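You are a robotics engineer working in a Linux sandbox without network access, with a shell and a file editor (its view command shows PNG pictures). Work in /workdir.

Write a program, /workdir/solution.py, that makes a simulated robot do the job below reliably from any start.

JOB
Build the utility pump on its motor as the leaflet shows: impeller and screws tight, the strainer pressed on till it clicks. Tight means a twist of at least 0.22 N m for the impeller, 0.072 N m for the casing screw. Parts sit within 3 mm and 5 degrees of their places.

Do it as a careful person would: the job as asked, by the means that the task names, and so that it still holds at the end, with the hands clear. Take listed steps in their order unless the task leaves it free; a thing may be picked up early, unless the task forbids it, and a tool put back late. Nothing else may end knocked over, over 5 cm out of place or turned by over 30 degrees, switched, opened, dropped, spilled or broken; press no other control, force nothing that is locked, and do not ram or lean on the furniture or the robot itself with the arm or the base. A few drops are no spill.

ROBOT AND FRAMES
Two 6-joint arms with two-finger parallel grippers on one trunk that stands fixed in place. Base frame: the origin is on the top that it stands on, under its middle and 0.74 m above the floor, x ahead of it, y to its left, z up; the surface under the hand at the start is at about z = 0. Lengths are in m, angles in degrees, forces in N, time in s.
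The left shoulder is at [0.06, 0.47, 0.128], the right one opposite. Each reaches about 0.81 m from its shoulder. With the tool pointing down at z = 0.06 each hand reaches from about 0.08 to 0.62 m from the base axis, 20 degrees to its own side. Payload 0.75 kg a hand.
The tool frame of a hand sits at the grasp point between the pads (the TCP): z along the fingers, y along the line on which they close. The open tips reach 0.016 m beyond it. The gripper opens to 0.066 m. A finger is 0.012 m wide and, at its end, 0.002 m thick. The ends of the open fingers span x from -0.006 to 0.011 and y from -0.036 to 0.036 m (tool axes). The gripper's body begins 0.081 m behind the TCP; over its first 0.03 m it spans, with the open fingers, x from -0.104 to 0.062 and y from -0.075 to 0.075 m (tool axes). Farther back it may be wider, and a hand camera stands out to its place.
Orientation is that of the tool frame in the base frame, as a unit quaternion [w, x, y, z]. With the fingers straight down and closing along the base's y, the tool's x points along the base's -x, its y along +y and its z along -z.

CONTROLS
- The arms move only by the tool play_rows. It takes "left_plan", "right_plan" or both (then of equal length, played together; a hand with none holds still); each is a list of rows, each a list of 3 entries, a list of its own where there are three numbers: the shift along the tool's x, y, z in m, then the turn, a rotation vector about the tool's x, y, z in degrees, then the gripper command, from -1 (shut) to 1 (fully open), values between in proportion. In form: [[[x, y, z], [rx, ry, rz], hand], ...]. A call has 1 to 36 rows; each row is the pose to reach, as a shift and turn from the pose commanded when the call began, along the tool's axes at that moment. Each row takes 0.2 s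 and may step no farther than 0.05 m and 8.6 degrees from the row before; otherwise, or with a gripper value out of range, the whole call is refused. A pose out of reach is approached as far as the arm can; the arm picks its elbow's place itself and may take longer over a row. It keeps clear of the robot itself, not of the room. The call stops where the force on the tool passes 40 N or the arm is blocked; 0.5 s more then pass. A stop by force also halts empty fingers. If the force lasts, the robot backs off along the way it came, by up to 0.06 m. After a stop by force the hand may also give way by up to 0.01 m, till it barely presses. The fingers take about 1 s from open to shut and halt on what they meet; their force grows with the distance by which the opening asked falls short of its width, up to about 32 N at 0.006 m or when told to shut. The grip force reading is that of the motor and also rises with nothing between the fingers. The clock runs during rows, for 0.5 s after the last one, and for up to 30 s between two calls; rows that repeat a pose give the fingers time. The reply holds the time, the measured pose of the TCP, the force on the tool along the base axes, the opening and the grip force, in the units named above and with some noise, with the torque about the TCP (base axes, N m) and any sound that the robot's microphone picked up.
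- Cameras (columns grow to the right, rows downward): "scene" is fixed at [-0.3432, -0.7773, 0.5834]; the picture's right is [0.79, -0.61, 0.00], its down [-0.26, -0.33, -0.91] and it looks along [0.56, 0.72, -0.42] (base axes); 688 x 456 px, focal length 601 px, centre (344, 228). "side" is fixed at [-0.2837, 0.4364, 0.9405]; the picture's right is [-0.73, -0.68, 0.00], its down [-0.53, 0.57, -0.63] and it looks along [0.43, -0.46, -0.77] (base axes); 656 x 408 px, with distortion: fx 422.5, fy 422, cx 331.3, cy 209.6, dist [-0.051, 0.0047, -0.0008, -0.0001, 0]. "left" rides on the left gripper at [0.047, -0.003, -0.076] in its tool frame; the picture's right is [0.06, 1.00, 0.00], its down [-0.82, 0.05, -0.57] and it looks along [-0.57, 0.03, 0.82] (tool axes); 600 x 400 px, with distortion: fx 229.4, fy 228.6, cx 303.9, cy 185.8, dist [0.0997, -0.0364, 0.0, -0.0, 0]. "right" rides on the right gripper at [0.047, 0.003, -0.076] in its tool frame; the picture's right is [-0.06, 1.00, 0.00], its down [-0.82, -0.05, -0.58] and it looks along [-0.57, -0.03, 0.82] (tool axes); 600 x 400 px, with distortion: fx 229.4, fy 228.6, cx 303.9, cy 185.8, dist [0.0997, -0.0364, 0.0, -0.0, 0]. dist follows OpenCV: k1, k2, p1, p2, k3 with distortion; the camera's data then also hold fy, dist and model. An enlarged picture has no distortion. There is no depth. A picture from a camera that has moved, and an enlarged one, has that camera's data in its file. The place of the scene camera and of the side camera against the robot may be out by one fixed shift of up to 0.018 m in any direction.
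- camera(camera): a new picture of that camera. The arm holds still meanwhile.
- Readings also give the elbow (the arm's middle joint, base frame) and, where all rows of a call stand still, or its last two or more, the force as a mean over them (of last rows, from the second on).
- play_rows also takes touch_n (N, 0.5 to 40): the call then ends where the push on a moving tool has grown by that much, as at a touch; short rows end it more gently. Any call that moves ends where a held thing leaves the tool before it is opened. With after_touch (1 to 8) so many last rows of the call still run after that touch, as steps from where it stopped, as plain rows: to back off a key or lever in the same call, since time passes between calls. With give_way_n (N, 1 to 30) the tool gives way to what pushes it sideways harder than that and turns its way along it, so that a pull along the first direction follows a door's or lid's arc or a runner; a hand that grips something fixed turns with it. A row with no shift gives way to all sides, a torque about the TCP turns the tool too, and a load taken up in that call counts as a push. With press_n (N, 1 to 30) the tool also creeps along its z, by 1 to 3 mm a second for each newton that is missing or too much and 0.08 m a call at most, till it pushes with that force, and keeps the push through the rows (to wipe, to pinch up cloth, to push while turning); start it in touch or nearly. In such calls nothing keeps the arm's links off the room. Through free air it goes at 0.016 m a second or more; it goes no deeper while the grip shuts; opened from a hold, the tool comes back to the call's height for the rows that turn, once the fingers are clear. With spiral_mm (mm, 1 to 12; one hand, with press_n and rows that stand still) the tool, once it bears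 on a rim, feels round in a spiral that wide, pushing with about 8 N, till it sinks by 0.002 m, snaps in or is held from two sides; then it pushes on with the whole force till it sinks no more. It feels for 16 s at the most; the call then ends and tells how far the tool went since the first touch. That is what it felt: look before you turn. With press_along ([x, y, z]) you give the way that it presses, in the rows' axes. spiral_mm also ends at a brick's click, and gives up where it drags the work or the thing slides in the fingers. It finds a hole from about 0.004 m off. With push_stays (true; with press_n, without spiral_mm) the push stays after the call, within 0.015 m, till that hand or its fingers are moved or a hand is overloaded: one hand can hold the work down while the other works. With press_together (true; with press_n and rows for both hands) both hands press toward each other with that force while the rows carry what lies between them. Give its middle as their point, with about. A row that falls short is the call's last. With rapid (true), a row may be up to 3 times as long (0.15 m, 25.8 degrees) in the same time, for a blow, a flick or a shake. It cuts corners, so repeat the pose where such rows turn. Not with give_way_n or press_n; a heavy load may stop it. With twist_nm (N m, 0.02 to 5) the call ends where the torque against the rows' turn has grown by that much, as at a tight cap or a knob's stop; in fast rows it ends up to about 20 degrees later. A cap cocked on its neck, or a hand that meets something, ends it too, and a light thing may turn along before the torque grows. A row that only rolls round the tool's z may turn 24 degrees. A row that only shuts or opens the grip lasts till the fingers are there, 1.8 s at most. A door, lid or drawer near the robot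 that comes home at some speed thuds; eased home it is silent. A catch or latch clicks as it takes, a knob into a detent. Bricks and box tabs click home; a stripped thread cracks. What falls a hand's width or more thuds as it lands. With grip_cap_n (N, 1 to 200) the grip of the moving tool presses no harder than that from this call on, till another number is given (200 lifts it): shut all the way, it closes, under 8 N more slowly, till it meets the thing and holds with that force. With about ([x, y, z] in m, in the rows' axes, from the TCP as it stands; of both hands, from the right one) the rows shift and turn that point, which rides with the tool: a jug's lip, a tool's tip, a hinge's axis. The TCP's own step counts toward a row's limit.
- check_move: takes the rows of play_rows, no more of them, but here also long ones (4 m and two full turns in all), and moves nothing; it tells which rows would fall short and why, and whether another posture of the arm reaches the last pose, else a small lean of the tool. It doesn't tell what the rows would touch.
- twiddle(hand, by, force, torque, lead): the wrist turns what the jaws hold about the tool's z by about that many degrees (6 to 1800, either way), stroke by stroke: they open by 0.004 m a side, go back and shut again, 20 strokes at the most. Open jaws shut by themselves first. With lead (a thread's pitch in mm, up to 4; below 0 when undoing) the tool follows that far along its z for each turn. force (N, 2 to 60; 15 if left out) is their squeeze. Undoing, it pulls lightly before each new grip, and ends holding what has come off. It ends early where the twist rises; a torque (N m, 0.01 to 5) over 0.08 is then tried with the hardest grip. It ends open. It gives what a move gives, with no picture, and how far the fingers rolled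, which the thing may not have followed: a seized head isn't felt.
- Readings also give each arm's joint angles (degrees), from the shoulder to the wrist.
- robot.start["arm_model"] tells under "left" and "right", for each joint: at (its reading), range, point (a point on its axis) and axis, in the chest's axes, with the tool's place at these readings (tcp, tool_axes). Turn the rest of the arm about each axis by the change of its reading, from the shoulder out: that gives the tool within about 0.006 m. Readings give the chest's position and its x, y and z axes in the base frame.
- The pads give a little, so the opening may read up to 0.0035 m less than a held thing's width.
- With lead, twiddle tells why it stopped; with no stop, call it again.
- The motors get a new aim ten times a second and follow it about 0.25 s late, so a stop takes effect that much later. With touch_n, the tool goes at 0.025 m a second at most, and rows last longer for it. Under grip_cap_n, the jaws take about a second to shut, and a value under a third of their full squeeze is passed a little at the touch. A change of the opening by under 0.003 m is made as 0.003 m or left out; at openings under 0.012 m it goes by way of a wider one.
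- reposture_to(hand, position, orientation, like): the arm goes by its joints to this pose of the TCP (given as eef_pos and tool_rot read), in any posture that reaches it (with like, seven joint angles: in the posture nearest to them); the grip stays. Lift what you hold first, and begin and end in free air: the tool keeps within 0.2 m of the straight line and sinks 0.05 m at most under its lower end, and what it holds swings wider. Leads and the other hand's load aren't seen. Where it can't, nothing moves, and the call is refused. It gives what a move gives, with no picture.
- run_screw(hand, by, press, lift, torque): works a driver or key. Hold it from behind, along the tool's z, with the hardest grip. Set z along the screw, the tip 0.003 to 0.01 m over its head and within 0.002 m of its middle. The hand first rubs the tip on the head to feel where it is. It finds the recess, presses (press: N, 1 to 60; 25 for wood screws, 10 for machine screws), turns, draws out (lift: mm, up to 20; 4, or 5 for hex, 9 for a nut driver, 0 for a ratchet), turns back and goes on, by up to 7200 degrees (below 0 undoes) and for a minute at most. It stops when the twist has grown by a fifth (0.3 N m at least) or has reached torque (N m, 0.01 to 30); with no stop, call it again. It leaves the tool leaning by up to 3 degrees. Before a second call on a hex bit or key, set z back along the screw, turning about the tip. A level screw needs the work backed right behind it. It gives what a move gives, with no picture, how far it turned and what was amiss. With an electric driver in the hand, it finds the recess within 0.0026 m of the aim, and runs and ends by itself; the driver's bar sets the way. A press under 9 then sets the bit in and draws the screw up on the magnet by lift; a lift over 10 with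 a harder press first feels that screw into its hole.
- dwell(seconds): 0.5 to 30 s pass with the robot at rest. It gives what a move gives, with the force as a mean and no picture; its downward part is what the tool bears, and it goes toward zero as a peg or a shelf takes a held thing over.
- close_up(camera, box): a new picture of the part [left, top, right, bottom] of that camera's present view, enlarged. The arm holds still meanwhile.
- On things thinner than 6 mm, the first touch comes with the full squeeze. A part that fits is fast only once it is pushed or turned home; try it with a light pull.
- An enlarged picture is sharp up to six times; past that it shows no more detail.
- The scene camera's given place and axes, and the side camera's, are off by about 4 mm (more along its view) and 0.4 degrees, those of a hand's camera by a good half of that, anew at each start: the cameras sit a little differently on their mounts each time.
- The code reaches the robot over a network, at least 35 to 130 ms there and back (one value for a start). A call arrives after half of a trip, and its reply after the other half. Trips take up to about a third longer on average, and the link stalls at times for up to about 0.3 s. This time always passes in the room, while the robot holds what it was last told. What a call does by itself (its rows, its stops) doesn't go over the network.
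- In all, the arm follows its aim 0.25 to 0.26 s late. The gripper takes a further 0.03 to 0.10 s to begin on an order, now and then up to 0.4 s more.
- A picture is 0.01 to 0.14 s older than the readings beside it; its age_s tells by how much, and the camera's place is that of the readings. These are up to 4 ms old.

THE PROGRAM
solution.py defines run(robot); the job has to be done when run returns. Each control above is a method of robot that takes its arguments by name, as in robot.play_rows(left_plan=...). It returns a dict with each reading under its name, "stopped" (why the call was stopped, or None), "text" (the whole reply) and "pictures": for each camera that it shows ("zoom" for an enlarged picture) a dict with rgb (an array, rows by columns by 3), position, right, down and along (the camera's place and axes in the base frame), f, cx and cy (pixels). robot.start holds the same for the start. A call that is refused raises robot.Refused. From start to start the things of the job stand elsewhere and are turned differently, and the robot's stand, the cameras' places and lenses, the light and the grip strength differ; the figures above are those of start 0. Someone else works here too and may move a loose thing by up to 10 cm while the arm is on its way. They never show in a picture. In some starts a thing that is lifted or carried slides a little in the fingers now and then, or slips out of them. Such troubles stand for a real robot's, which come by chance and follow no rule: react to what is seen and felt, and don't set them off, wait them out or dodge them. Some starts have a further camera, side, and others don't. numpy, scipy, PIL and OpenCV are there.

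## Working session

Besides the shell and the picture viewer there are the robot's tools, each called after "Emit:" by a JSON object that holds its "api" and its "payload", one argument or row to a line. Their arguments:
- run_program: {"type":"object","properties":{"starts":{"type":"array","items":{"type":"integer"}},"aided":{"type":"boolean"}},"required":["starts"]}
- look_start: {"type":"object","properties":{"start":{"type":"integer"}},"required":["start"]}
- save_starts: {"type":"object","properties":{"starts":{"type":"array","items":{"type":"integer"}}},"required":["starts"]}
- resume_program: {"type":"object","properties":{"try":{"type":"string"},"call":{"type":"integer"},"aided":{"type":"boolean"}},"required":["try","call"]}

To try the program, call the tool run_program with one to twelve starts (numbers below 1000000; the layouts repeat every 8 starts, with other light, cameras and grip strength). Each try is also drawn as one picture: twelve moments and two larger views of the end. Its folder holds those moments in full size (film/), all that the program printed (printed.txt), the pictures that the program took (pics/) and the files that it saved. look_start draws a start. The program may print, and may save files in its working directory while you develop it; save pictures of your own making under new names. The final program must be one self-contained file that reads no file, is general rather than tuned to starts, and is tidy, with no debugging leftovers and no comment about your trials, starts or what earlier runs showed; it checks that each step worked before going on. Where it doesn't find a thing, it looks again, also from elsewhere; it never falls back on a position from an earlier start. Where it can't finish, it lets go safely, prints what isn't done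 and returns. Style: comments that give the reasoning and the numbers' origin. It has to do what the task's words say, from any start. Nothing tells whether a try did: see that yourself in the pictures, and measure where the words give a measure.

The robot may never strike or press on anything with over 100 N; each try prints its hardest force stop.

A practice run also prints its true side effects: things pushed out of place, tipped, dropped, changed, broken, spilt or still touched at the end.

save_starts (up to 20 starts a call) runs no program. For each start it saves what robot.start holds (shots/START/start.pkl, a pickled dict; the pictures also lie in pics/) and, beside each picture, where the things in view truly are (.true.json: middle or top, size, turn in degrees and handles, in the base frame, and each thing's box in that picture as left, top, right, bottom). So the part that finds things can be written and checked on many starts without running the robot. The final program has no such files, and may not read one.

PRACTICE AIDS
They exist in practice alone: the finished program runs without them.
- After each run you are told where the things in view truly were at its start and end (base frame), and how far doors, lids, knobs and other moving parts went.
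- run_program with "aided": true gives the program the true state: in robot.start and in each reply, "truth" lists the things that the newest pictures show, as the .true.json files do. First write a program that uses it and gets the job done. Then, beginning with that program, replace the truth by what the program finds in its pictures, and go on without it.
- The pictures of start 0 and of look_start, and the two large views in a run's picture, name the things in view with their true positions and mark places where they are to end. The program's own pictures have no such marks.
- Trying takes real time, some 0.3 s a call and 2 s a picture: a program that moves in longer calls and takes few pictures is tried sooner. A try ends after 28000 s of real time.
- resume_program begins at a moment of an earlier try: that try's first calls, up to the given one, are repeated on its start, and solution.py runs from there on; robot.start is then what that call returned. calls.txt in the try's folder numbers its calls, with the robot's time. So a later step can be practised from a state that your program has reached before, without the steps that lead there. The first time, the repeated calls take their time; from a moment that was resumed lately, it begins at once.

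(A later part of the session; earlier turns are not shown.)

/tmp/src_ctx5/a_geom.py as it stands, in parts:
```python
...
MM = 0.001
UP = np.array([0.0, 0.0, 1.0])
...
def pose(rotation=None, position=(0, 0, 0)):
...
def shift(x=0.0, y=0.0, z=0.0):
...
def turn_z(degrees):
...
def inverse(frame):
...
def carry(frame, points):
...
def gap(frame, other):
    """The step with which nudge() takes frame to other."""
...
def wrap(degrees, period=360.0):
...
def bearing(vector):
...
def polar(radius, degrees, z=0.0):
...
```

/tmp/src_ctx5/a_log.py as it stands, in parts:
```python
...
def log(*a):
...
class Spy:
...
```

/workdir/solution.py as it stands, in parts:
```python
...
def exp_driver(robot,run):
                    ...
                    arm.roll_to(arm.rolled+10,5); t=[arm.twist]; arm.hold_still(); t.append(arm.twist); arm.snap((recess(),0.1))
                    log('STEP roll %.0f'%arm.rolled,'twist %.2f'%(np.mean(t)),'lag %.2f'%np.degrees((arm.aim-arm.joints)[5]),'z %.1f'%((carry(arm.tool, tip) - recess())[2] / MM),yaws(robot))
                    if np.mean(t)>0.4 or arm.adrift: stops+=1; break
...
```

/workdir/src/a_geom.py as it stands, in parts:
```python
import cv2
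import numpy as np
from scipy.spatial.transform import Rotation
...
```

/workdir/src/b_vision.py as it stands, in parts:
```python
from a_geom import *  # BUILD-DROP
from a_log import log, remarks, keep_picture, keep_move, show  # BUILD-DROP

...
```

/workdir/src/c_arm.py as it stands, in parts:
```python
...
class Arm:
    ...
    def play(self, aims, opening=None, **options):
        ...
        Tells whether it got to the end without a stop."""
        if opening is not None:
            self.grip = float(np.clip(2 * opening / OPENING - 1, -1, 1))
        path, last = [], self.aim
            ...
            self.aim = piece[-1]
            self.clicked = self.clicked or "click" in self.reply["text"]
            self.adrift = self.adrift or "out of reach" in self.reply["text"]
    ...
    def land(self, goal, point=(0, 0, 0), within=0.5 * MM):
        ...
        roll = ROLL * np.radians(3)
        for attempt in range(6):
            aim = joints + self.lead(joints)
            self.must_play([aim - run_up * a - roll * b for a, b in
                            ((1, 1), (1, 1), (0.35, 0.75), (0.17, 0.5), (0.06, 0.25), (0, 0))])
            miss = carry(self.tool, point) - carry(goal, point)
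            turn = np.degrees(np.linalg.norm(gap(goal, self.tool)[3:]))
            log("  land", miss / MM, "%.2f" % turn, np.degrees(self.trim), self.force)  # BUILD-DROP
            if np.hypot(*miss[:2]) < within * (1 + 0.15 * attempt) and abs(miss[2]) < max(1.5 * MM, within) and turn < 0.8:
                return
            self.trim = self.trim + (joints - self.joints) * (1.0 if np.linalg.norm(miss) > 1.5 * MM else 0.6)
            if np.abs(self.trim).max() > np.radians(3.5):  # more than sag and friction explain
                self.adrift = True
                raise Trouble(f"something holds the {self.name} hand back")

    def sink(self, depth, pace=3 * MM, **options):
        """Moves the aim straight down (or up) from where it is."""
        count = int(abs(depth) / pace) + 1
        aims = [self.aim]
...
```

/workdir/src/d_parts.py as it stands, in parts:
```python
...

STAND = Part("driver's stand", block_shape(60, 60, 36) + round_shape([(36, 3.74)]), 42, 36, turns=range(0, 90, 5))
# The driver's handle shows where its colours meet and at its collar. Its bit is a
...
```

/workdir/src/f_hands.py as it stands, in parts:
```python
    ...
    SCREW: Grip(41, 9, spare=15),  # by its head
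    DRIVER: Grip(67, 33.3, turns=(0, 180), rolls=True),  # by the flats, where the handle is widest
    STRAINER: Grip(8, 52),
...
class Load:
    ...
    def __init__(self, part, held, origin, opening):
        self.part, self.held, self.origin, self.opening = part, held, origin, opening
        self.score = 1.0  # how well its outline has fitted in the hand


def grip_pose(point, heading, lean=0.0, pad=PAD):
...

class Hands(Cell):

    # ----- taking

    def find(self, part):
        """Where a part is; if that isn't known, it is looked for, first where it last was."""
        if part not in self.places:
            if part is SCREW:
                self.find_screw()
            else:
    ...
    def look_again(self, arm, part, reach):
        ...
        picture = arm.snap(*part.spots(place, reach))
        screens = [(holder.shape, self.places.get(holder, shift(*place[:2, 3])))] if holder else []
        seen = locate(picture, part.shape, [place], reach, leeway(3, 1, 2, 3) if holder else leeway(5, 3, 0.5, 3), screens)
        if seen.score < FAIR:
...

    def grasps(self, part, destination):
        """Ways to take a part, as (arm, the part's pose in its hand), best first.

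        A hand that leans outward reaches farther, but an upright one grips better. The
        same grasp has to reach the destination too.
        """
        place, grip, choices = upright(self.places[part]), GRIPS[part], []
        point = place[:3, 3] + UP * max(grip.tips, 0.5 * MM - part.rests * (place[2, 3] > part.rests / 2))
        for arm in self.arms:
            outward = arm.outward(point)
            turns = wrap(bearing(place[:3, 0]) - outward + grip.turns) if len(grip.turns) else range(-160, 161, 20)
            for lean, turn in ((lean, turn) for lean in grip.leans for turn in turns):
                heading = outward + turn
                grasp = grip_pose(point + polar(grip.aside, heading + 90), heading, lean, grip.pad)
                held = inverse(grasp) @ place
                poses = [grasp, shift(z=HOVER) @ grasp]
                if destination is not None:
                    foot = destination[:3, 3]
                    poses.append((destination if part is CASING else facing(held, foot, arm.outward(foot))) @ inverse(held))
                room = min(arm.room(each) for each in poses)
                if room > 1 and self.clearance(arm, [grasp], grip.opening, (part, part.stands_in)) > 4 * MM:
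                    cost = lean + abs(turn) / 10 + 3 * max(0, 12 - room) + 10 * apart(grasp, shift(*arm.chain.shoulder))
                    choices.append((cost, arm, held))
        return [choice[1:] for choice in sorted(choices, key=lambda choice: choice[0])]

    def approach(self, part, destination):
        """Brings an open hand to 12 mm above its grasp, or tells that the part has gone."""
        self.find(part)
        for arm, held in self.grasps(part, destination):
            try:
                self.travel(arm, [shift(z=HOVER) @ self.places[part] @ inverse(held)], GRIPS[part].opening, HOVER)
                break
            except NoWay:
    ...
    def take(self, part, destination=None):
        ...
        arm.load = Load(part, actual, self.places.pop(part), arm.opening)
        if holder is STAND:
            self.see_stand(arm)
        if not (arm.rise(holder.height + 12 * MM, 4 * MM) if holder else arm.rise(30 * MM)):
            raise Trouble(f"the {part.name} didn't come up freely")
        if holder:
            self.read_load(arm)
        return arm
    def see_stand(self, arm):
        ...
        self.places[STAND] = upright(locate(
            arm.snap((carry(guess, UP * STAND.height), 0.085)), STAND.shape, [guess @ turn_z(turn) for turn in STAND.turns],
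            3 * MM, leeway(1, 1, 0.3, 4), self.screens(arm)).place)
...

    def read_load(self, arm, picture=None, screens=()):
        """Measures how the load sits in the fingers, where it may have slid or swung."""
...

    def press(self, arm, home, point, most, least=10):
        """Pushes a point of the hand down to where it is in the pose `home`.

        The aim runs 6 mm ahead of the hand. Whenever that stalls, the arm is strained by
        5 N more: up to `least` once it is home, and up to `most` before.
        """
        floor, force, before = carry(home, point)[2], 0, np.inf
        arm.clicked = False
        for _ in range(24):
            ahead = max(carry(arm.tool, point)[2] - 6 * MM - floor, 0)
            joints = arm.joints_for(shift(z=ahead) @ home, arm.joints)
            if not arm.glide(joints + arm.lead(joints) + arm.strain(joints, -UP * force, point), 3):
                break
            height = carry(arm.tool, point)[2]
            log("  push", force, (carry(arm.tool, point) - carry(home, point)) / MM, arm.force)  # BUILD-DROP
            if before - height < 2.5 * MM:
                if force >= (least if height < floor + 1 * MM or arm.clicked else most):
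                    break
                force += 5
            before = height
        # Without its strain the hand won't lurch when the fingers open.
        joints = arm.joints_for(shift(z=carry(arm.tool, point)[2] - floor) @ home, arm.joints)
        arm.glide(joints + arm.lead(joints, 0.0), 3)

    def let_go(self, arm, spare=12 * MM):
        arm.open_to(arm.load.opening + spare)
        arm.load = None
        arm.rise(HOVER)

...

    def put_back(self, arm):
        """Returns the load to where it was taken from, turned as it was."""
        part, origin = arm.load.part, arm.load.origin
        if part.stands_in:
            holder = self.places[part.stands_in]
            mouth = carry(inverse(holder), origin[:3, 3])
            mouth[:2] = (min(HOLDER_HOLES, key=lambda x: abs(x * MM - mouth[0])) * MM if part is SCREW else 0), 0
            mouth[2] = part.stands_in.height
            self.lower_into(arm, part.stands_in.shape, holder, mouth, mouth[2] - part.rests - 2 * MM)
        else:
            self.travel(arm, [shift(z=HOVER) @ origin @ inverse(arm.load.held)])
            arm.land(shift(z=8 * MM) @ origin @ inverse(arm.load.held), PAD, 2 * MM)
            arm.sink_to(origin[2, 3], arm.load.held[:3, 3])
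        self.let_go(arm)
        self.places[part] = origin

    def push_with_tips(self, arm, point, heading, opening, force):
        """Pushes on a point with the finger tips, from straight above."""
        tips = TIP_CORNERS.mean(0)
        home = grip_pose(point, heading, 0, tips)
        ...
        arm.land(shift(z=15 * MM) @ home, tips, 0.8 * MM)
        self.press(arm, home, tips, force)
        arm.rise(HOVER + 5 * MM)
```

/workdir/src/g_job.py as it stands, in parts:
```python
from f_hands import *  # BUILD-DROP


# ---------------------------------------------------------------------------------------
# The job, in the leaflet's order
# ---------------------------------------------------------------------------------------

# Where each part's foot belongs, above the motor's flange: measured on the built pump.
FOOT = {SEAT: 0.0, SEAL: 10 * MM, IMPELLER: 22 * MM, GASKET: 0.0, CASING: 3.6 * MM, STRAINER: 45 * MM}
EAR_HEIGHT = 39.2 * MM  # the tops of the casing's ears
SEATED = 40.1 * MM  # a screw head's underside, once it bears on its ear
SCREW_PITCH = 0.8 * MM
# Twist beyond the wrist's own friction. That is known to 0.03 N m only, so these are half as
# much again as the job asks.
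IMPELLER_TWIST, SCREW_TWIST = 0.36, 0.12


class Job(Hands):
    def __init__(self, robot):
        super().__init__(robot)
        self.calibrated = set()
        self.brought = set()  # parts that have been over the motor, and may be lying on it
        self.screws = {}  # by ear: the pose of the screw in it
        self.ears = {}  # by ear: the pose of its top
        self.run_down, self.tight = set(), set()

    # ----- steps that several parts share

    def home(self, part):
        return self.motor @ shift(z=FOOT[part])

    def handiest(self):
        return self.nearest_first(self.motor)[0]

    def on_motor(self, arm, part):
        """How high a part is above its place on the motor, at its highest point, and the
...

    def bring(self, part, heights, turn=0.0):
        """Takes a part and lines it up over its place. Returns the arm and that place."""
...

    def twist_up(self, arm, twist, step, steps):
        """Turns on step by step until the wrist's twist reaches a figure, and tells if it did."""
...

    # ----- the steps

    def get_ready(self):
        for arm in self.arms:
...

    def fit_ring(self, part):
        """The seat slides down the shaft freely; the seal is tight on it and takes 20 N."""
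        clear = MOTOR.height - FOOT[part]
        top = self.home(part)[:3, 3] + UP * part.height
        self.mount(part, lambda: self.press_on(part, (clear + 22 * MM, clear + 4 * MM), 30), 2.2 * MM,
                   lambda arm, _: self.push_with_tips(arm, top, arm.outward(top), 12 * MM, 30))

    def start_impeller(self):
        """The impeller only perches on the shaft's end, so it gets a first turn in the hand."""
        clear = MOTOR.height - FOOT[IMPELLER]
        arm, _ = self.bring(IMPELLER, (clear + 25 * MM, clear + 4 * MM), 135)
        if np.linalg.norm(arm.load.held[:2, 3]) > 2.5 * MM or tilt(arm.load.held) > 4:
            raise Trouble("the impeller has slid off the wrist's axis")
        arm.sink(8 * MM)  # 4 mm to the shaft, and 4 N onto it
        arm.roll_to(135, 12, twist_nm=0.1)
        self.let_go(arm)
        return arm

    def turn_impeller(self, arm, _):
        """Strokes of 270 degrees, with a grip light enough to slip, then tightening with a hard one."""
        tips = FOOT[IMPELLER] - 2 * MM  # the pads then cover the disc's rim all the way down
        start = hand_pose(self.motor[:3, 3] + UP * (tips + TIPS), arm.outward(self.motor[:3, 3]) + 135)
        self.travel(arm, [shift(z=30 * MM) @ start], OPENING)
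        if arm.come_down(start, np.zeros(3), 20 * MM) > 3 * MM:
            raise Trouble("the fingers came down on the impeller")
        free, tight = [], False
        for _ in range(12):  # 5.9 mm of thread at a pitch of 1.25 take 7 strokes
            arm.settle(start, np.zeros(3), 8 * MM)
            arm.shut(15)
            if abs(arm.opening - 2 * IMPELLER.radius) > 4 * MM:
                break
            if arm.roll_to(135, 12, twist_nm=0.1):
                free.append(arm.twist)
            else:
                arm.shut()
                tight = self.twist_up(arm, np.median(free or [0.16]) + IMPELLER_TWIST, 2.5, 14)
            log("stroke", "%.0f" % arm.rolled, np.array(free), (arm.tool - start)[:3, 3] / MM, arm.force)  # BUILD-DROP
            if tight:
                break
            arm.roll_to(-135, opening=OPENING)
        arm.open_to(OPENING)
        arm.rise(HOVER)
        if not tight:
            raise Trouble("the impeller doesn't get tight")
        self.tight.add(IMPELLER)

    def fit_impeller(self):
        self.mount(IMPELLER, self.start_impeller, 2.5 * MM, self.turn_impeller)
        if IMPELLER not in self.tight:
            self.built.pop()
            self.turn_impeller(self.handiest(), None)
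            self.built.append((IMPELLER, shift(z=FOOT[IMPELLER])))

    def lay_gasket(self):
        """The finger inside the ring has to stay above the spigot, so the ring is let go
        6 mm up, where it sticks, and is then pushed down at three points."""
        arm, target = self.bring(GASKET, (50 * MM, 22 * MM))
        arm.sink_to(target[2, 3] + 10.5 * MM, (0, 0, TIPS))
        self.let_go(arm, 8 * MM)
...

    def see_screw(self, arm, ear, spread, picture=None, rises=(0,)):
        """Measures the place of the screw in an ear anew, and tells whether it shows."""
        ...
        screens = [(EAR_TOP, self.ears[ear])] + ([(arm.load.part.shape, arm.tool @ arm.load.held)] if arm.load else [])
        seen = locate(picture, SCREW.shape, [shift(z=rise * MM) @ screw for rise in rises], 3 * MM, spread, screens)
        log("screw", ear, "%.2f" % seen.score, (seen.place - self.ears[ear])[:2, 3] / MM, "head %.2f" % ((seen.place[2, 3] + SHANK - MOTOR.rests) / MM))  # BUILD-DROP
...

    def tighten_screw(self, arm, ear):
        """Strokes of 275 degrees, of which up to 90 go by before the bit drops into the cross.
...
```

```bash
cd /workdir; grep -v -e locate -e '  land' -e check_move -e STOPPED runs/052_start38/log.txt | sed -E 's/ +/ /g; s/play_rows .*(torque|force).*/STOP \1/; s/\[\(-19, 109.0\), \(79, //; s/\.0\), \(30.*//; s/STEP roll //; s/ [0-9]+s\]//' | cut -c1-80 | tail -n +71 | paste - - | cut -c1-170; python3 dev/mv.py 051_start33 s5 404 410 4 0 23.5 2>&1 | tail -1 | cut -c1-100; cp runs/047_start33/ck_s5.pkl runs/051_start33/; python3 dev/mv.py 051_start33 s5 391 410 4 0 23.5 | cut -c1-100 | sed -n '1,4p;13,20p'
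```

```text
[925 -92 twist 0.12 lag 0.67 z -4.4 57	[928 -82 twist 0.14 lag 0.37 z -4.4 57
[931 -72 twist 0.14 lag 0.14 z -4.7 57	[934 -62 twist 0.36 lag 0.55 z -5.2 53
[937 -52 twist 0.38 lag 0.60 z -5.1 44	[940 -42 twist 0.57 lag 1.07 z -4.8 37
[945 held screwdriver 0.63 [-0.49 -0.06 77.07] [-0.66 0.16] open 32.3	[945 screw 1 0.48 [ 0.49 -0.02] head 40.87
[945 YAW 37	[950 pressed [-0.78 -0.01 -4.57] [0.7 5.9 4.2]
[953 -132 twist 0.14 lag 0.30 z -4.6 37	[956 -122 twist 0.11 lag 0.21 z -4.4 37
[959 -112 twist 0.11 lag 0.14 z -4.4 37	[962 -102 twist 0.13 lag 0.33 z -4.4 37
[965 -92 twist 0.13 lag 0.21 z -4.4 37	[968 -82 twist 0.12 lag 0.12 z -4.3 37
[971 -72 twist 0.14 lag 0.49 z -4.3 37	[974 -62 twist 0.12 lag 0.58 z -4.3 37
[977 -52 twist 0.13 lag 0.46 z -4.4 37	[980 -42 twist 0.12 lag 0.33 z -3.8 37
[983 -32 twist 0.12 lag 0.22 z -4.1 37	[986 -22 twist 0.10 lag 0.51 z -4.3 37
[989 -12 twist 0.10 lag 0.52 z -4.2 37	[992 -2 twist 0.11 lag 0.24 z -4.0 37
[995 8 twist 0.13 lag 0.40 z -4.7 37	[998 18 twist 0.10 lag 0.44 z -4.4 37
[1001 28 twist 0.09 lag 0.08 z -4.7 37	[1004 38 twist 0.11 lag 0.12 z -4.6 37
[1007 48 twist 0.12 lag 0.33 z -4.9 37	[1010 58 twist 0.11 lag 0.36 z -3.7 37
[1013 68 twist 0.14 lag 0.38 z -4.4 37	[1016 78 twist 0.09 lag 0.23 z -4.4 37
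[1019 88 twist 0.12 lag 0.40 z -4.4 37	[1022 98 twist 0.12 lag 0.13 z -4.4 37
[1025 108 twist 0.14 lag 0.19 z -4.4 37	[1028 118 twist 0.14 lag 0.38 z -4.2 37
[1031 128 twist 0.13 lag 0.53 z -3.2 37	[1036 held screwdriver 0.65 [-3.35 0.25 70.09] [-0.4 -0.08] open 30.6
[1036 SHIFTED	
IndexError: list index out of range
391 r  6 aim [-5.5  0.8 72.3] at [-1.3  0.  61.3] r-1 e46 o51.6 F [3. 9. 3.]
392 r  6 aim [-4.7  0.9 69. ] at [-1.   0.1 53. ] r-1 e48 o51.6 F [ 5. 17.  4.]
393 r  6 aim [-4.2  0.8 74. ] at [ 0.2 -0.3 61. ] r-1 e46 o51.6 F [3. 9. 2.]
396 r  4 aim [-4.5  1.3 68. ] at [-1.8  1.2 54.1] r-1 e48 o51.6 F [ 4. 16.  3.]
405 r  4 aim [-6.  -4.5 15.3] at [-2.   0.7 53.7] r-0 e50 o51.6 F [ -2. -12.  26.]
406 r  4 aim [-6.3 -5.5  9.7] at [-2.1  0.9 53.6] r-0 e50 o51.6 F [-2. -2. -0.]
407 r  4 aim [-2.4  1.7 63.1] at [-2.2  0.3 63.4] r-1 e48 o51.6 F [-2. -8. -3.]
408 r  2 aim [-2.4  1.7 63.1] at [-2.3 -0.3 63.6] r-1 e48 o63.6 F [-2. -8. -4.]
409 r  5 aim [ -4.9   0.  109.1] at [ -2.8  -2.6 111.6] r-1 e35 o63.6 F [ -5. -18.  -9.]
```

```bash
cd /workdir
cat > solution.py <<'E'
import sys; sys.path[:0]=['/workdir/src','/workdir/dev']
from drive import *
def run(robot):
    robot=Spy(robot)
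    c=restore(robot,'047_start33','s5')
    for a in c.arms: a.aim,a.adrift=a.joints.copy(),True
    c.built.append((STRAINER,shift(z=41*MM))); c.places.pop(STRAINER)
    old=c.press
    def press(arm,home,point,most,least=10): old(arm,home,point,60,60)
    c.press=press
    arm=c.arms[0]; top=c.motor[:3,3]+UP*(39+24)*MM
    c.push_with_tips(arm,top,arm.outward(top),20*MM,60)
    c.built.pop(); c.on_motor(arm,STRAINER); tell(robot,['strainer','volute'])
E
```

```text
(no output)
```

Emit:
{"api": "resume_program", "payload": {
  "try": "051_start33",
  "call": 411,
  "aided": true
}}

```text
start 33: the program ran to its end; ended at 532 s after 25 calls; force stops 2, the hardest at 44 N; side effects: none; picture: runs/053_start33/film.png
truly, at the start (base frame, m): seal seat middle [0.008, 0.202, 0.005], turned -55.0 degrees; shaft seal middle [0.176, 0.189, 0.006], turned -99.0 degrees; casing gasket middle [0.249, 0.423, 0.016], turned -83.0 degrees; volute casing middle [0.189, -0.217, 0.025], turned -84.0 degrees; impeller middle [0.261, 0.263, 0.006], turned -94.0 degrees; casing screw middle [0.055, -0.118, 0.029], turned -82.0 degrees; casing screw middle [0.06, -0.158, 0.029], turned -82.0 degrees; casing screw middle [0.066, -0.198, 0.029], turned -82.0 degrees; inlet strainer middle [0.196, -0.399, 0.012], turned -112.0 degrees; gasket rest middle [0.249, 0.423, 0.007], turned -83.0 degrees; stubby screwdriver middle [0.02, -0.31, 0.054], turned 61.0 degrees; leaflet middle [0.483, -0.071, 0.133], turned -106.0 degrees; driver holder middle [0.02, -0.313, 0.018], turned -109.0 degrees
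truly, at the end (base frame, m): casing gasket middle [0.176, 0.03, 0.102], turned -165.0 degrees; volute casing middle [0.185, 0.019, 0.129], turned -90.0 degrees; impeller middle [0.176, 0.03, 0.127], turned 19.0 degrees; casing screw middle [0.055, -0.118, 0.029], turned -82.0 degrees; casing screw middle [0.06, -0.158, 0.029], turned -82.0 degrees; casing screw middle [0.066, -0.198, 0.029], turned -82.0 degrees; inlet strainer middle [0.176, 0.03, 0.152], turned -62.0 degrees; screw holder middle [0.06, -0.158, 0.012], turned -82.0 degrees; stubby screwdriver middle [0.02, -0.31, 0.054], turned 61.0 degrees; leaflet middle [0.483, -0.071, 0.133], turned -106.0 degrees; driver holder middle [0.02, -0.313, 0.018], turned -109.0 degrees
```

```bash
cd /workdir; grep -v -e locate -e '  land' -e check_move runs/053_start33/log.txt | cut -c1-160 | tail -24
```

```text
[383 514s]   push 0 [0.03 0.38 7.09] [ 1.8 -2.8  4.7]
[384 515s]   push 0 [-0.17  0.06  1.91] [ 2.4 -6.  11.2]
[385 516s]   push 0 [-0.17  0.06  1.91] [ 2.7 -7.9 12.5]
[386 518s]   push 5 [-0.15  0.08  1.82] [ 1.4 -5.9 15.1]
[387 519s]   push 10 [-0.15  0.18  1.82] [ 0.8  0.9 14.9]
[388 521s]   push 15 [-0.25  0.18  1.72] [ 0.6 -4.6 20.8]
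[389 522s] play_rows ['heard: snap']
[389 522s]   push 20 [-0.12  0.7   0.83] [ 1.4 -1.  24.7]
[390 523s]   push 25 [-0.12  0.7   0.83] [ 2.8 -2.1 27.7]
[391 525s]   push 30 [-0.02  0.72  0.84] [ 1.  -2.9 32.3]
[392 526s]   push 35 [-0.02  0.72  0.84] [ 2.  -6.  38.2]
[393 528s]   push 40 [-0.02  0.72  0.84] [ 1.1  2.  35.3]
[394 529s] play_rows ['stopped in row 3 (left hand): the force on the tool passed its limit at 44 N (the readings are from after the stop); the commanded pose i
[394 529s] STOPPED [ 0.32  3.63  2.34  0.12 -0.21  0.12] [ 1.  -3.6  1.5]
[398 532s] on motor strainer 0.65 [-0.04  0.13 -4.57] [0.19 0.17 0.09] high -4.5
[398 532s]    TRUTH volute casing [185.  19. 129.] -90.0 0 [0.104, 0.154]
[398 532s]    TRUTH inlet strainer [176.  30. 152.] -62.0 0 [0.14, 0.164]
```

```bash
cd /workdir
cp -r src /tmp/src_ctx9a; cat > /tmp/e2.py <<'E'
import sys; sys.path[:0]=['/workdir/dev']
from ed import *
# ---- arm
sub('c_arm.py','''self.clicked = self.clicked or "click" in self.reply["text"]''','''self.clicked = self.clicked or any(sound in self.reply["text"] for sound in ("click", "snap"))''')
cut('c_arm.py','''        for attempt in range(6):
            aim = joints + self.lead(joints)''','    def sink(','''        for attempt in range(6):
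            aim = joints + self.lead(joints)
            self.must_play([aim - run_up * a - roll * b for a, b in
                            ((1, 1), (1, 1), (0.35, 0.75), (0.17, 0.5), (0.06, 0.25), (0, 0))])
            miss = carry(self.tool, point) - carry(goal, point)
            turn = np.degrees(np.linalg.norm(gap(goal, self.tool)[3:]))
            log("  land", miss / MM, "%.2f" % turn, np.degrees(self.trim), self.force)  # BUILD-DROP
            harmless = np.clip(miss[2], -1.5 * MM, 3 * MM)  # the height comes in jumps, and matters less
            if (np.hypot(*miss[:2]) < within * (1 + 0.15 * attempt) and miss[2] == harmless and turn < 0.8) or attempt == 5:
                return
            missing = joints + self.shifting(joints, UP * harmless / 2) - self.joints
            self.trim = self.trim + missing * (1.0 if np.linalg.norm(miss - UP * harmless) > 1.5 * MM else 0.6)
            if np.abs(self.trim).max() > np.radians(3.5):  # more than sag and friction explain
                self.adrift = True
                raise Trouble(f"something holds the {self.name} hand back")

''')
sub('c_arm.py','''        if opening is not None:
            self.grip''','''        if opening is not None and self.load is None:
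            self.grip''')
# ---- parts
sub('d_parts.py','''STAND = Part("driver's stand", block_shape(60, 60, 36) + round_shape([(36, 3.74)]), 42, 36, turns=range(0, 90, 5))''',
'''STAND = Part("driver's stand", block_shape(60, 60, 36) + round_shape([(36, 3.74)]), 42, 36, block_shape(60, 60, 0.01),
             face=(20, 36), tint=lambda bright, red, yellow: abs(red) < 0.2, turns=range(0, 90, 5), view=[(36, 85)])''')
# ---- hands
sub('f_hands.py','DRIVER: Grip(67, 33.3,','DRIVER: Grip(71, 33.3,')
cut('f_hands.py','class Hands(Cell):','    def find(self','''class Hands(Cell):
    def __init__(self, robot):
        super().__init__(robot)
        self.grasp = None  # the latest one, as (part, arm, lean, turn)
        self.spoilt = []  # grasps that were followed by trouble

    # ----- taking

''')
cut('f_hands.py','    def grasps(','    def approach(','''    def grasps(self, part, destination):
        """Ways to take a part, as (arm, lean, turn, the part's pose in the hand), best first.

        A hand that leans outward reaches farther, but an upright one grips better. The
        same grasp has to reach the destination too, and should be unlike any that failed.
        """
        place, grip, choices = upright(self.places[part]), GRIPS[part], []
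        point = place[:3, 3] + UP * grip.tips
        if part is GASKET and place[2, 3] < part.rests / 2:  # off its rails, the tips have to stay above the bench
            point[2] = place[2, 3] + 0.5 * MM
        for arm in self.arms:
            outward = arm.outward(point)
            turns = wrap(bearing(place[:3, 0]) - outward + grip.turns) if len(grip.turns) else range(-160, 161, 20)
            for lean, turn in ((lean, turn) for lean in grip.leans for turn in turns):
                heading = outward + turn
                grasp = grip_pose(point + polar(grip.aside, heading + 90), heading, lean, grip.pad)
                held = inverse(grasp) @ place
                poses = [grasp, shift(z=HOVER) @ grasp]
                if destination is not None:
                    foot = destination[:3, 3]
                    poses.append((destination if part is CASING else facing(held, foot, arm.outward(foot))) @ inverse(held))
                room = min(arm.room(each) for each in poses)
                if room > 1 and self.clearance(arm, [grasp], grip.opening, (part, part.stands_in)) > 4 * MM:
                    alike = sum(int(old[2] == lean) + int(abs(old[3] - turn) < 15) for old in self.spoilt if old[:2] == (part, arm))
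                    cost = (lean + abs(turn) / 10 + 3 * max(0, 12 - room) + 5 * alike
                            + 10 * apart(grasp, shift(*arm.chain.shoulder)))
                    choices.append((cost, arm, lean, turn, held))
        return [choice[1:] for choice in sorted(choices, key=lambda choice: choice[0])]

''')
sub('f_hands.py','''        for arm, held in self.grasps(part, destination):
            try:
                self.travel(arm, [shift(z=HOVER) @ self.places[part] @ inverse(held)], GRIPS[part].opening, HOVER)
''','''        for arm, lean, turn, held in self.grasps(part, destination):
            try:
                self.travel(arm, [shift(z=HOVER) @ self.places[part] @ inverse(held)], GRIPS[part].opening, HOVER)
                self.grasp = part, arm, lean, turn
''')
sub('f_hands.py','arm.snap((carry(guess, UP * STAND.height), 0.085))','arm.snap(*STAND.spots(guess))')
cut('f_hands.py','    def press(','    def let_go(','''    def press(self, arm, home, point, most, least=10):
        """Pushes a point of the hand down to where it is in the pose `home`, or until a click.

        The aim runs 6 mm ahead of the hand. Whenever that stalls, the arm is strained by
        5 N more: up to `least` once it is home, and up to `most` before.
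        """
        floor, force, before = carry(home, point)[2], 0, np.inf
        arm.clicked = False
        for _ in range(24):
            ahead = max(carry(arm.tool, point)[2] - 6 * MM - floor, 0)
            joints = arm.joints_for(shift(z=ahead) @ home, arm.joints)
            if not arm.glide(joints + arm.lead(joints) + arm.strain(joints, -UP * force, point), 3) or arm.clicked:
                break
            height = carry(arm.tool, point)[2]
            log("  push", force, (carry(arm.tool, point) - carry(home, point)) / MM, arm.force)  # BUILD-DROP
            if before - height < 2.5 * MM:
                if force >= (least if height < floor + 1 * MM else most):
                    break
                force += 5
            before = height
        # Without its strain the hand won't lurch when the fingers open.
        joints = arm.joints_for(shift(z=carry(arm.tool, point)[2] - floor) @ home, arm.joints)
        arm.glide(joints + arm.lead(joints, 0.0), 3)

''')
sub('f_hands.py','''        arm.open_to(arm.load.opening + spare)
        arm.load = None
''','''        opening, arm.load = arm.load.opening + spare, None
        arm.open_to(opening)
''')
cut('f_hands.py','    def put_back(','    def push_with_tips(','''    def put_back(self, arm):
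        """Returns the load to where it was taken from, turned as it was."""
        part, origin, holder = arm.load.part, arm.load.origin, arm.load.part.stands_in
        if holder:
            mouth = np.array([arm.load.hole, 0, holder.height])
            for _ in range(3):  # the holder may have been moved meanwhile
                origin[:2, 3] = carry(self.find(holder), mouth)[:2]
                self.travel(arm, [arm.within_reach(shift(z=0.07) @ origin @ inverse(arm.load.held))])
                if self.look_again(arm, holder, 20 * MM):
                    break
            place = self.lower_into(arm, holder.shape, self.find(holder), mouth, holder.height - part.rests - 2 * MM)
            origin[:2, 3] = carry(place, mouth)[:2]
        else:
            self.travel(arm, [shift(z=HOVER) @ origin @ inverse(arm.load.held)])
            arm.come_down(origin @ inverse(arm.load.held), PAD, 8 * MM)
        self.let_go(arm)
        self.places[part] = origin

''')
sub('f_hands.py','''        self.score = 1.0  # how well its outline has fitted in the hand
''','''        self.score = 1.0  # how well its outline has fitted in the hand
        self.hole = 0.0  # where along its holder it stood, if in one
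''')
sub('f_hands.py','''        if holder is STAND:
            self.see_stand(arm)
''','''        if holder is STAND:
            self.see_stand(arm)
        if holder is HOLDER:
            along = carry(inverse(self.places[HOLDER]), place[:3, 3])[0]
            arm.load.hole = min(HOLDER_HOLES, key=lambda x: abs(x * MM - along)) * MM
''')
sub('f_hands.py','''        screens = [(holder.shape, self.places.get(holder, shift(*place[:2, 3])))] if holder else []
        seen = locate(picture, part.shape, [place], reach, leeway(3, 1, 2, 3) if holder else leeway(5, 3, 0.5, 3), screens)''',
'''        screens = self.screens(arm) + ([(holder.shape, self.places.get(holder, shift(*place[:2, 3])))] if holder else [])
        seen = locate(picture, part.shape, [place], reach, leeway(3, 1, 2, 3) if holder else leeway(5, 3, 0.5, 3), screens)''')
sub('f_hands.py','''    def push_with_tips(self, arm, point, heading, opening, force):''','''    def push_with_tips(self, arm, point, heading, opening, most, least=10):''')
sub('f_hands.py','self.press(arm, home, tips, force)','self.press(arm, home, tips, most, least)')
E
python3 /tmp/e2.py && python3 - <<'E'
s=open('/workdir/src/g_job.py').read()
def between(a,b): i=s.index(a); return s[i:s.index(b,i)]
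keep_on_motor=between('    def on_motor(','    def bring(')
keep_twist=between('    def twist_up(','    # ----- the steps')
keep_ready=between('    def get_ready(','    def fit_ring(')
keep_see=between('    def see_screw(','    def tighten_screw(self')
new='''from f_hands import *  # BUILD-DROP


# ---------------------------------------------------------------------------------------
# The job, in the leaflet's order
# ---------------------------------------------------------------------------------------

# Where each part's foot belongs, above the motor's flange: measured on the built pump.
FOOT = {SEAT: 0.0, SEAL: 10 * MM, IMPELLER: 22 * MM, GASKET: 0.0, CASING: 3.6 * MM, STRAINER: 40.3 * MM}
EAR_HEIGHT = 39.2 * MM  # the tops of the casing's ears
SEATED = 40.1 * MM  # a screw head's underside, once it bears on its ear
SCREW_PITCH = 0.8 * MM
# Twist beyond the wrist's own friction. That is known to 0.03 N m only, so these are two
# thirds more than the job asks.
IMPELLER_TWIST, SCREW_TWIST = 0.36, 0.12


class Job(Hands):
    def __init__(self, robot):
        super().__init__(robot)
        self.calibrated = set()
        self.brought = set()  # parts that have been over the motor, and may be lying on it
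        self.loose = {IMPELLER, STRAINER}  # parts that may look home without being fast
        self.screws = {}  # by ear: the pose of the screw in it
        self.ears = {}  # by ear: the pose of its top

    # ----- steps that several parts share

    def home(self, part):
        return self.motor @ shift(z=FOOT[part])

    def handiest(self):
        return self.nearest_first(self.motor)[0]

'''+keep_on_motor+'''    def fetch(self, part, height):
        """Takes a part in such a way that the hand can bring it to a height over its place."""
        arm = self.take(part, shift(z=height) @ self.home(part))
        self.brought.add(part)
        return arm

    def bring(self, arm, heights, turn=0.0):
        """Lines a hand's load up over its place on the motor, and returns that place."""
        part, casing = arm.load.part, self.home(CASING)

        def look(target):
            nonlocal casing
            self.read_load(arm)
            if part is STRAINER:  # by now the casing hides the motor
                seen = locate(arm.snap(*CASING.spots(casing)), CASING.shape, [casing], 5 * MM,
                              leeway(2, 1, 0.5, 1), [(part.shape, arm.tool @ arm.load.held)])
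                casing = seen.place if seen.score > FAIR else casing
                return pose(target[:3, :3], carry(casing, UP * (FOOT[part] - FOOT[CASING])))
            if part is not CASING:
                self.read_motor(arm)
            return pose(target[:3, :3], self.home(part)[:3, 3])

        foot = self.home(part)[:3, 3]
        target = self.home(part) if part is CASING else facing(arm.load.held, foot, arm.outward(foot) + turn)
        return self.line_up(arm, target, heights, look)

    def press_on(self, part, heights, most, least=10):
        """Presses a part on from the last of some heights, which is 4 mm over what it goes onto."""
        arm = self.fetch(part, heights[1])
        for _ in range(4):
            target = self.bring(arm, heights)
            self.press(arm, target @ inverse(arm.load.held), arm.load.held[:3, 3], most, least)
            if arm.clicked:
                self.loose.discard(part)
            if (arm.tool @ arm.load.held - target)[2, 3] < heights[-1] - 6 * MM:
                self.let_go(arm)
                return arm
            arm.rise(15 * MM, 5 * MM)
        raise Trouble(f"the {part.name} keeps coming down on a rim")

    def mount(self, part, put, tolerance, push):
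        """Has a part put on the motor, unless an earlier try has left it there, and then
        pushed or turned on until it is fast and a picture shows it home."""
        arm = self.handiest()
        if part not in self.brought or self.on_motor(arm, part) is None:
            arm = put()
        for _ in range(4):
            seen = self.on_motor(arm, part)
            if seen is None:
                raise Trouble(f"the {part.name} doesn't show on the motor")
            if seen[0] < tolerance and part not in self.loose:
                self.built.append((part, shift(z=FOOT[part])))
                return
            arm = self.handiest()
            push(arm, seen[1])
        raise Trouble(f"the {part.name} stays loose, or {seen[0] / MM:.0f} mm high")

    # ----- the steps

'''+keep_ready+'''    def fit_ring(self, part):
        """The seat slides down the shaft freely; the seal is tight on it and takes 20 N."""
        clear = MOTOR.height - FOOT[part]
        top = self.home(part)[:3, 3] + UP * part.height
        self.mount(part, lambda: self.press_on(part, (clear + 22 * MM, clear + 4 * MM), 30), 2.2 * MM,
                   lambda arm, _: self.push_with_tips(arm, top, arm.outward(top), 12 * MM, 40))

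    def start_impeller(self):
        """The impeller only perches on the shaft's end, so it gets a first turn in the hand."""
        clear = MOTOR.height - FOOT[IMPELLER]
        arm = self.fetch(IMPELLER, clear + 4 * MM)
        target = self.bring(arm, (clear + 25 * MM, clear + 4 * MM), 135)
        if np.linalg.norm(arm.load.held[:2, 3]) > 2.5 * MM or tilt(arm.load.held) > 4:
            raise Trouble("the impeller has slid off the wrist's axis")
        arm.sink((arm.tool @ arm.load.held - target)[2, 3] - clear + 4 * MM)  # to the shaft, and 4 N onto it
        arm.roll_to(135, 12, twist_nm=0.1)
        self.let_go(arm)
        return arm

'''+keep_twist+'''    def turn_impeller(self, arm, _):
        """Strokes of 270 degrees, with a grip light enough to slip, then tightening with a hard one."""
        tips = FOOT[IMPELLER] - 2 * MM  # the pads then cover the disc's rim all the way down
        start = hand_pose(self.motor[:3, 3] + UP * (tips + TIPS), arm.outward(self.motor[:3, 3]) + 135)
        self.travel(arm, [shift(z=30 * MM) @ start], OPENING)
        if arm.come_down(start, np.zeros(3), 20 * MM) > 3 * MM:
            raise Trouble("the fingers came down on the impeller")
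        free, tight = [], False
        for _ in range(12):  # 5.9 mm of thread at a pitch of 1.25 take 7 strokes
            arm.settle(start, np.zeros(3), 8 * MM)
            arm.shut(15)
            if abs(arm.opening - 2 * IMPELLER.radius) > 4 * MM:
                break
            if arm.roll_to(135, 12, twist_nm=0.1):
                free.append(arm.twist)
            else:
                arm.shut()
                tight = self.twist_up(arm, np.median(free or [0.16]) + IMPELLER_TWIST, 2.5, 14)
            log("stroke", "%.0f" % arm.rolled, np.array(free), (arm.tool - start)[:3, 3] / MM, arm.force)  # BUILD-DROP
            if tight:
                self.loose.discard(IMPELLER)
                break
            arm.roll_to(-135, opening=OPENING)
        arm.open_to(OPENING)
        arm.rise(HOVER)

    def lay_gasket(self):
        """The finger inside the ring has to stay above the spigot, so the ring is let go
        6 mm up, where it sticks."""
        arm = self.fetch(GASKET, 22 * MM)
        target = self.bring(arm, (50 * MM, 22 * MM))
        arm.sink_to(target[2, 3] + 10.5 * MM, (0, 0, TIPS))
        self.let_go(arm, 8 * MM)
        return arm

    def push_gasket(self, arm, highest):
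        """Pushed at one point, the ring would seesaw; so it is pushed at three."""
        for where in highest + np.array([0, 120, -120]):
            point = self.motor[:3, 3] + polar(47 * MM, where, GASKET.height)
            outward = arm.outward(point)
            self.push_with_tips(arm, point, outward + wrap(where - 90 - outward, 180), 0.0, 25)

    def fit_casing(self):
        top = self.home(CASING)[:3, 3] + UP * CASING.height
        self.mount(CASING, lambda: self.press_on(CASING, (52 * MM, 33 * MM, 10 * MM), 25, 15), 2.5 * MM,
                   lambda arm, _: self.push_with_tips(arm, top, arm.outward(top), 30 * MM, 25))

'''+keep_see+'''    def tighten_screw(self, ear):
        """Strokes of 275 degrees, of which up to 90 go by before the bit drops into the cross.
        For the far ears the driver has to lean, which the cross allows under a firm push."""
        arm = self.loaded_arm() or self.take(DRIVER)

        def recess():
            return carry(self.screws[ear], UP * SCREW.height)

        def hand(height, lean, tip=None):
            result = hand_pose((0, 0, 0), arm.outward(recess()), lean) @ turn_z(-140)
            result[:3, 3] = recess() + UP * height - result[:3, :3] @ (arm.load.held[:3, 3] if tip is None else tip)
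            return result

        def in_recess():
            miss = carry(arm.tool, tip) - recess()
            log("bit at", miss / MM, arm.force, "roll %.0f" % arm.rolled)  # BUILD-DROP
            return np.linalg.norm(miss[:2]) < 2.5 * MM and -9 * MM < miss[2] < -2.5 * MM

        lean = next((lean for lean in range(30) if arm.room(hand(18 * MM, lean)) > 4), 30)
        self.travel(arm, [hand(18 * MM, lean)])
        log("tighten", ear, "lean", lean)  # BUILD-DROP
        for _ in range(8):
            arm.roll_to(-140)
            arm.hold_still()
            picture = arm.snap(*DRIVER.spots(arm.tool @ arm.load.held), (recess(), 25 * MM))
            self.read_load(arm, picture)
            log_screws()  # BUILD-DROP
            tip = arm.load.held[:3, 3]
            if tip[2] < 79 * MM or tilt(arm.load.held) > 7:  # higher up, the pads' taper squeezes it out
                raise Trouble("the screwdriver has shifted in the fingers")
            self.see_screw(arm, ear, leeway(1.5, 0.3, 0.3), picture)
            arm.land(hand(3 * MM, lean), tip, 0.7 * MM)
            arm.sink(carry(arm.tool, tip)[2] - recess()[2] + 4.5 * MM, 2.6 * MM)
            arm.glide(arm.aim + arm.strain(arm.joints, 11 * arm.tool[:3, 2], tip), 2)
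            tight = False
            if in_recess():
                # With the wrist's axis on the screw, the driver swings into line by itself.
                arm.play([arm.aim + arm.joints_for(hand(0, lean, UP * tip[2])) - arm.joints_for(hand(0, lean))])
                # A faster turn would run on after the stop, and force the bit out of the cross.
                arm.roll_to(135, 4, twist_nm=SCREW_TWIST)
                tight = "torque" in str(arm.reply["stopped"]) and in_recess()
                log("rolled %.0f" % arm.rolled, tight, repr(arm.reply["stopped"]))  # BUILD-DROP
            arm.rise(recess()[2] + 13 * MM - carry(arm.tool, tip)[2], 6 * MM)
            if arm.adrift:
                arm.anchor()
            if tight:
                return
        raise Trouble("a screw doesn't get tight")

    def return_driver(self):
        arm = self.loaded_arm()
        if arm:
            self.put_back(arm)
        else:
            arm = self.nearest_first(self.find(DRIVER))[0]
            self.look_at(arm, carry(self.places[DRIVER], UP * DRIVER.height / 2), 0.22)
        if not self.look_again(arm, DRIVER, 5 * MM):
            raise Trouble("the screwdriver doesn't show in its stand")

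    def push_strainer(self, arm, _):
        """It drops on to 1 mm above its place, so only the click tells that it is fast. Of the
        arm's strain two thirds arrive, and the click may take 25 N."""
        top = self.home(STRAINER)[:3, 3] + UP * STRAINER.height
        self.push_with_tips(arm, top, arm.outward(top), 20 * MM, 45, 45)
        if arm.clicked:
            self.loose.discard(STRAINER)

    # ----- the whole

    def steps(self):
        ears = list(enumerate(("first", "second", "third")))
        return ([("find the motor and the parts", self.get_ready),
                 ("fit the seal seat", partial(self.fit_ring, SEAT)),
                 ("fit the shaft seal", partial(self.fit_ring, SEAL)),
                 ("screw the impeller on", partial(self.mount, IMPELLER, self.start_impeller, 2.5 * MM, self.turn_impeller)),
                 ("fit the gasket", partial(self.mount, GASKET, self.lay_gasket, 3 * MM, self.push_gasket)),
                 ("fit the casing", self.fit_casing)]
                + [(f"put the {nth} screw in", partial(self.insert_screw, ear)) for ear, nth in ears]
                + [(f"run the {nth} screw down", partial(self.run_screw_down, ear)) for ear, nth in ears]
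                # Twice round, as each screw may ease those before it.
                + [(f"{verb} the {nth} screw", partial(self.tighten_screw, ear))
                   for verb in ("tighten", "check") for ear, nth in ears]
                + [("put the screwdriver back", self.return_driver),
                   ("press the strainer on", partial(self.mount, STRAINER, partial(
                       self.press_on, STRAINER, (36 * MM, 17.5 * MM), 10), 2.5 * MM, self.push_strainer))])

    def back_off(self):
        """Frees the hands after trouble. A load goes back to its place, to be taken anew."""
        for arm in self.arms:
            if arm.tool[2, 3] < 0.25:
                arm.open_to(arm.opening + 6 * MM)
                arm.rise(HOVER, 6 * MM)
            if self.carrying(arm):
                self.put_back(arm)

    def attempt(self, name, step):
        for retry in range(5):
            self.grasp = None
            try:
                if retry:
                    self.back_off()
                step()
                return True
            except Trouble as trouble:
                print(f"Trying to {name}: {trouble}.")
                log("TROUBLE", name, trouble)  # BUILD-DROP
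                self.spoilt += [self.grasp] if self.grasp else []
        return False

    def withdraw(self):
        """Leaves the hands empty and clear of everything, whatever has gone before."""
        if self.loaded_arm() and not self.attempt("put down what is held", self.back_off):
            self.attempt("lay it on the bench", lambda: self.lay_down(self.loaded_arm()))
        for arm in self.arms:
            self.attempt(f"park the {arm.name} arm", partial(self.park, arm))


def run(robot):
    job = Job(robot)
    left = job.steps()
    while left and job.attempt(*left[0]):
        left.pop(0)
    job.withdraw()
    print("Not done: " + ", ".join(name for name, _ in left) + "." if left else "The pump is built.")
'''
open('/workdir/src/g_job.py','w').write(new)
E
cat > /tmp/e3.py <<'E'
import sys; sys.path[:0]=['/workdir/dev']
from ed import *
sub('a_geom.py','import cv2\n','from functools import partial\n\nimport cv2\n')
sub('f_hands.py','''    def read_load(''','''    def loaded_arm(self):
        return next((arm for arm in self.arms if self.carrying(arm)), None)

    def read_load(''')
sub('f_hands.py','''    def push_with_tips(''','''    def lay_down(self, arm):
        """The last resort for a load: onto the bench, at the clearest of some spots."""
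        held = arm.load.held
        spots = [np.array([x, y * arm.side, 0]) for x in (0.15, 0.22, 0.29) for y in (0.2, 0.3, 0.4, 0.5)]
        goal = max((facing(held, spot, arm.outward(spot)) @ inverse(held) for spot in spots),
                   key=lambda goal: self.clearance(arm, [goal]) if arm.room(goal) > 3 else -1)
        self.travel(arm, [shift(z=HOVER) @ goal])
        arm.come_down(goal, PAD, 8 * MM)
        self.let_go(arm)

    def push_with_tips(''')
sub('b_vision.py','keep_move, show ','keep_move, show, log_screws ')
sub('g_job.py','spread, picture=None, rises=(0,)):','spread, picture=None):')
sub('g_job.py','[shift(z=rise * MM) @ screw for rise in rises]','[screw]')
open('/workdir/src/a_log.py','a').write('''def log_screws():
    r = STATE['robot']
    if r and r.truth: log('YAW', [t['yaw'] for t in r.truth if t['name'] == 'casing screw'])
''')
E
python3 /tmp/e3.py; cat > dev/drive.py <<'E'
"""dev driver: runs the job's steps with logging and checkpoints"""
import sys; sys.path[:0]=['/workdir/src','/workdir/dev']
import traceback, time
from g_job import *
from sess import *
def tell(robot,names):
    if not robot.truth: return
    for t in robot.truth:
        if any(n in t['name'] for n in names): log('   TRUTH',t['name'],np.array(t['centre'])*1000,t['yaw'],t['tilt'],t['foot_top_z'])
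KEY={1:['seat'],2:['shaft seal'],3:['impeller'],4:['casing gasket'],5:['volute'],8:['casing screw'],11:['casing screw'],18:['casing screw','screwdriver','volute'],19:['strainer']}
def steps(c,first=0,last=99):
    try:
        for i,(name,step) in enumerate(c.steps()):
            if not first<=i<=last: continue
            log('=== STEP',i,name,'cpu %.0f'%time.process_time())
            ok=c.attempt(name,step)
            tell(STATE['robot'],KEY.get(i,[]))
            if not ok: print('FAILED step',i); break
            save(c,'s%d'%i)
        c.withdraw()
    except Exception:
        log(traceback.format_exc()); print('CRASH in step',i,traceback.format_exc()[-300:]); return
    log('=== END',ok,'cpu %.0f'%time.process_time())
E
cat > solution.py <<'E'
import sys; sys.path[:0]=['/workdir/src','/workdir/dev']
from drive import *
def run(robot):
    robot=Spy(robot); c=Job(robot); steps(c)
E
cd src; python3 -c "import g_job" && python3 -m pyflakes g_job.py 2>/dev/null | head -3; grep -n "arm.shut\|open_to\|opening=" *.py | cut -c1-130
```

```text
a_log.py:24:    pickle.dump(dict(hand=arm.name, joints=picture.joints, frame=picture.frame, mount=arm.mount, opening=arm.opening, 
c_arm.py:265:    def play(self, aims, opening=None, **options):
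c_arm.py:294:    def must_play(self, aims, opening=None):
c_arm.py:338:    def follow(self, path, opening=None):
c_arm.py:430:    def roll_to(self, degrees, pace=23.0, opening=None, **options):
c_arm.py:437:    def open_to(self, opening):
e_cell.py:87:    def clearance(self, arm, poses, opening=None, without=()):
e_cell.py:136:    def go(self, arm, goals, opening=None, below=0.0):
e_cell.py:153:    def travel(self, arm, goals, opening=None, below=0.0):
f_hands.py:182:        arm.shut()
f_hands.py:185:            arm.open_to(GRIPS[part].opening)
f_hands.py:287:        arm.open_to(opening)
g_job.py:167:            arm.shut(15)
g_job.py:173:                arm.shut()
g_job.py:179:            arm.roll_to(-135, opening=OPENING)
g_job.py:180:        arm.open_to(OPENING)
g_job.py:246:            arm.shut()
g_job.py:248:                arm.open_to(20 * MM)
g_job.py:251:            arm.roll_to(-100, opening=15 * MM)
g_job.py:257:        arm.open_to(20 * MM)
g_job.py:350:                arm.open_to(arm.opening + 6 * MM)
```

```bash
cd /workdir; cat > /tmp/e4.py <<'E'
import sys; sys.path[:0]=['/workdir/dev']
from ed import *
sub('f_hands.py','''    def lay_down(self, arm):
        """The last resort for a load: onto the bench, at the clearest of some spots."""
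        held = arm.load.held
''','''    def lay_down(self):
        """The last resort for a load: onto the bench, at the clearest of some spots."""
        arm = self.loaded_arm()
        if arm is None:
            return
        held = arm.load.held
''')
sub('g_job.py','lambda: self.lay_down(self.loaded_arm()))','self.lay_down)')
E
python3 /tmp/e4.py; cd src; python3 -c "import g_job"
```

```text
(no output)
```

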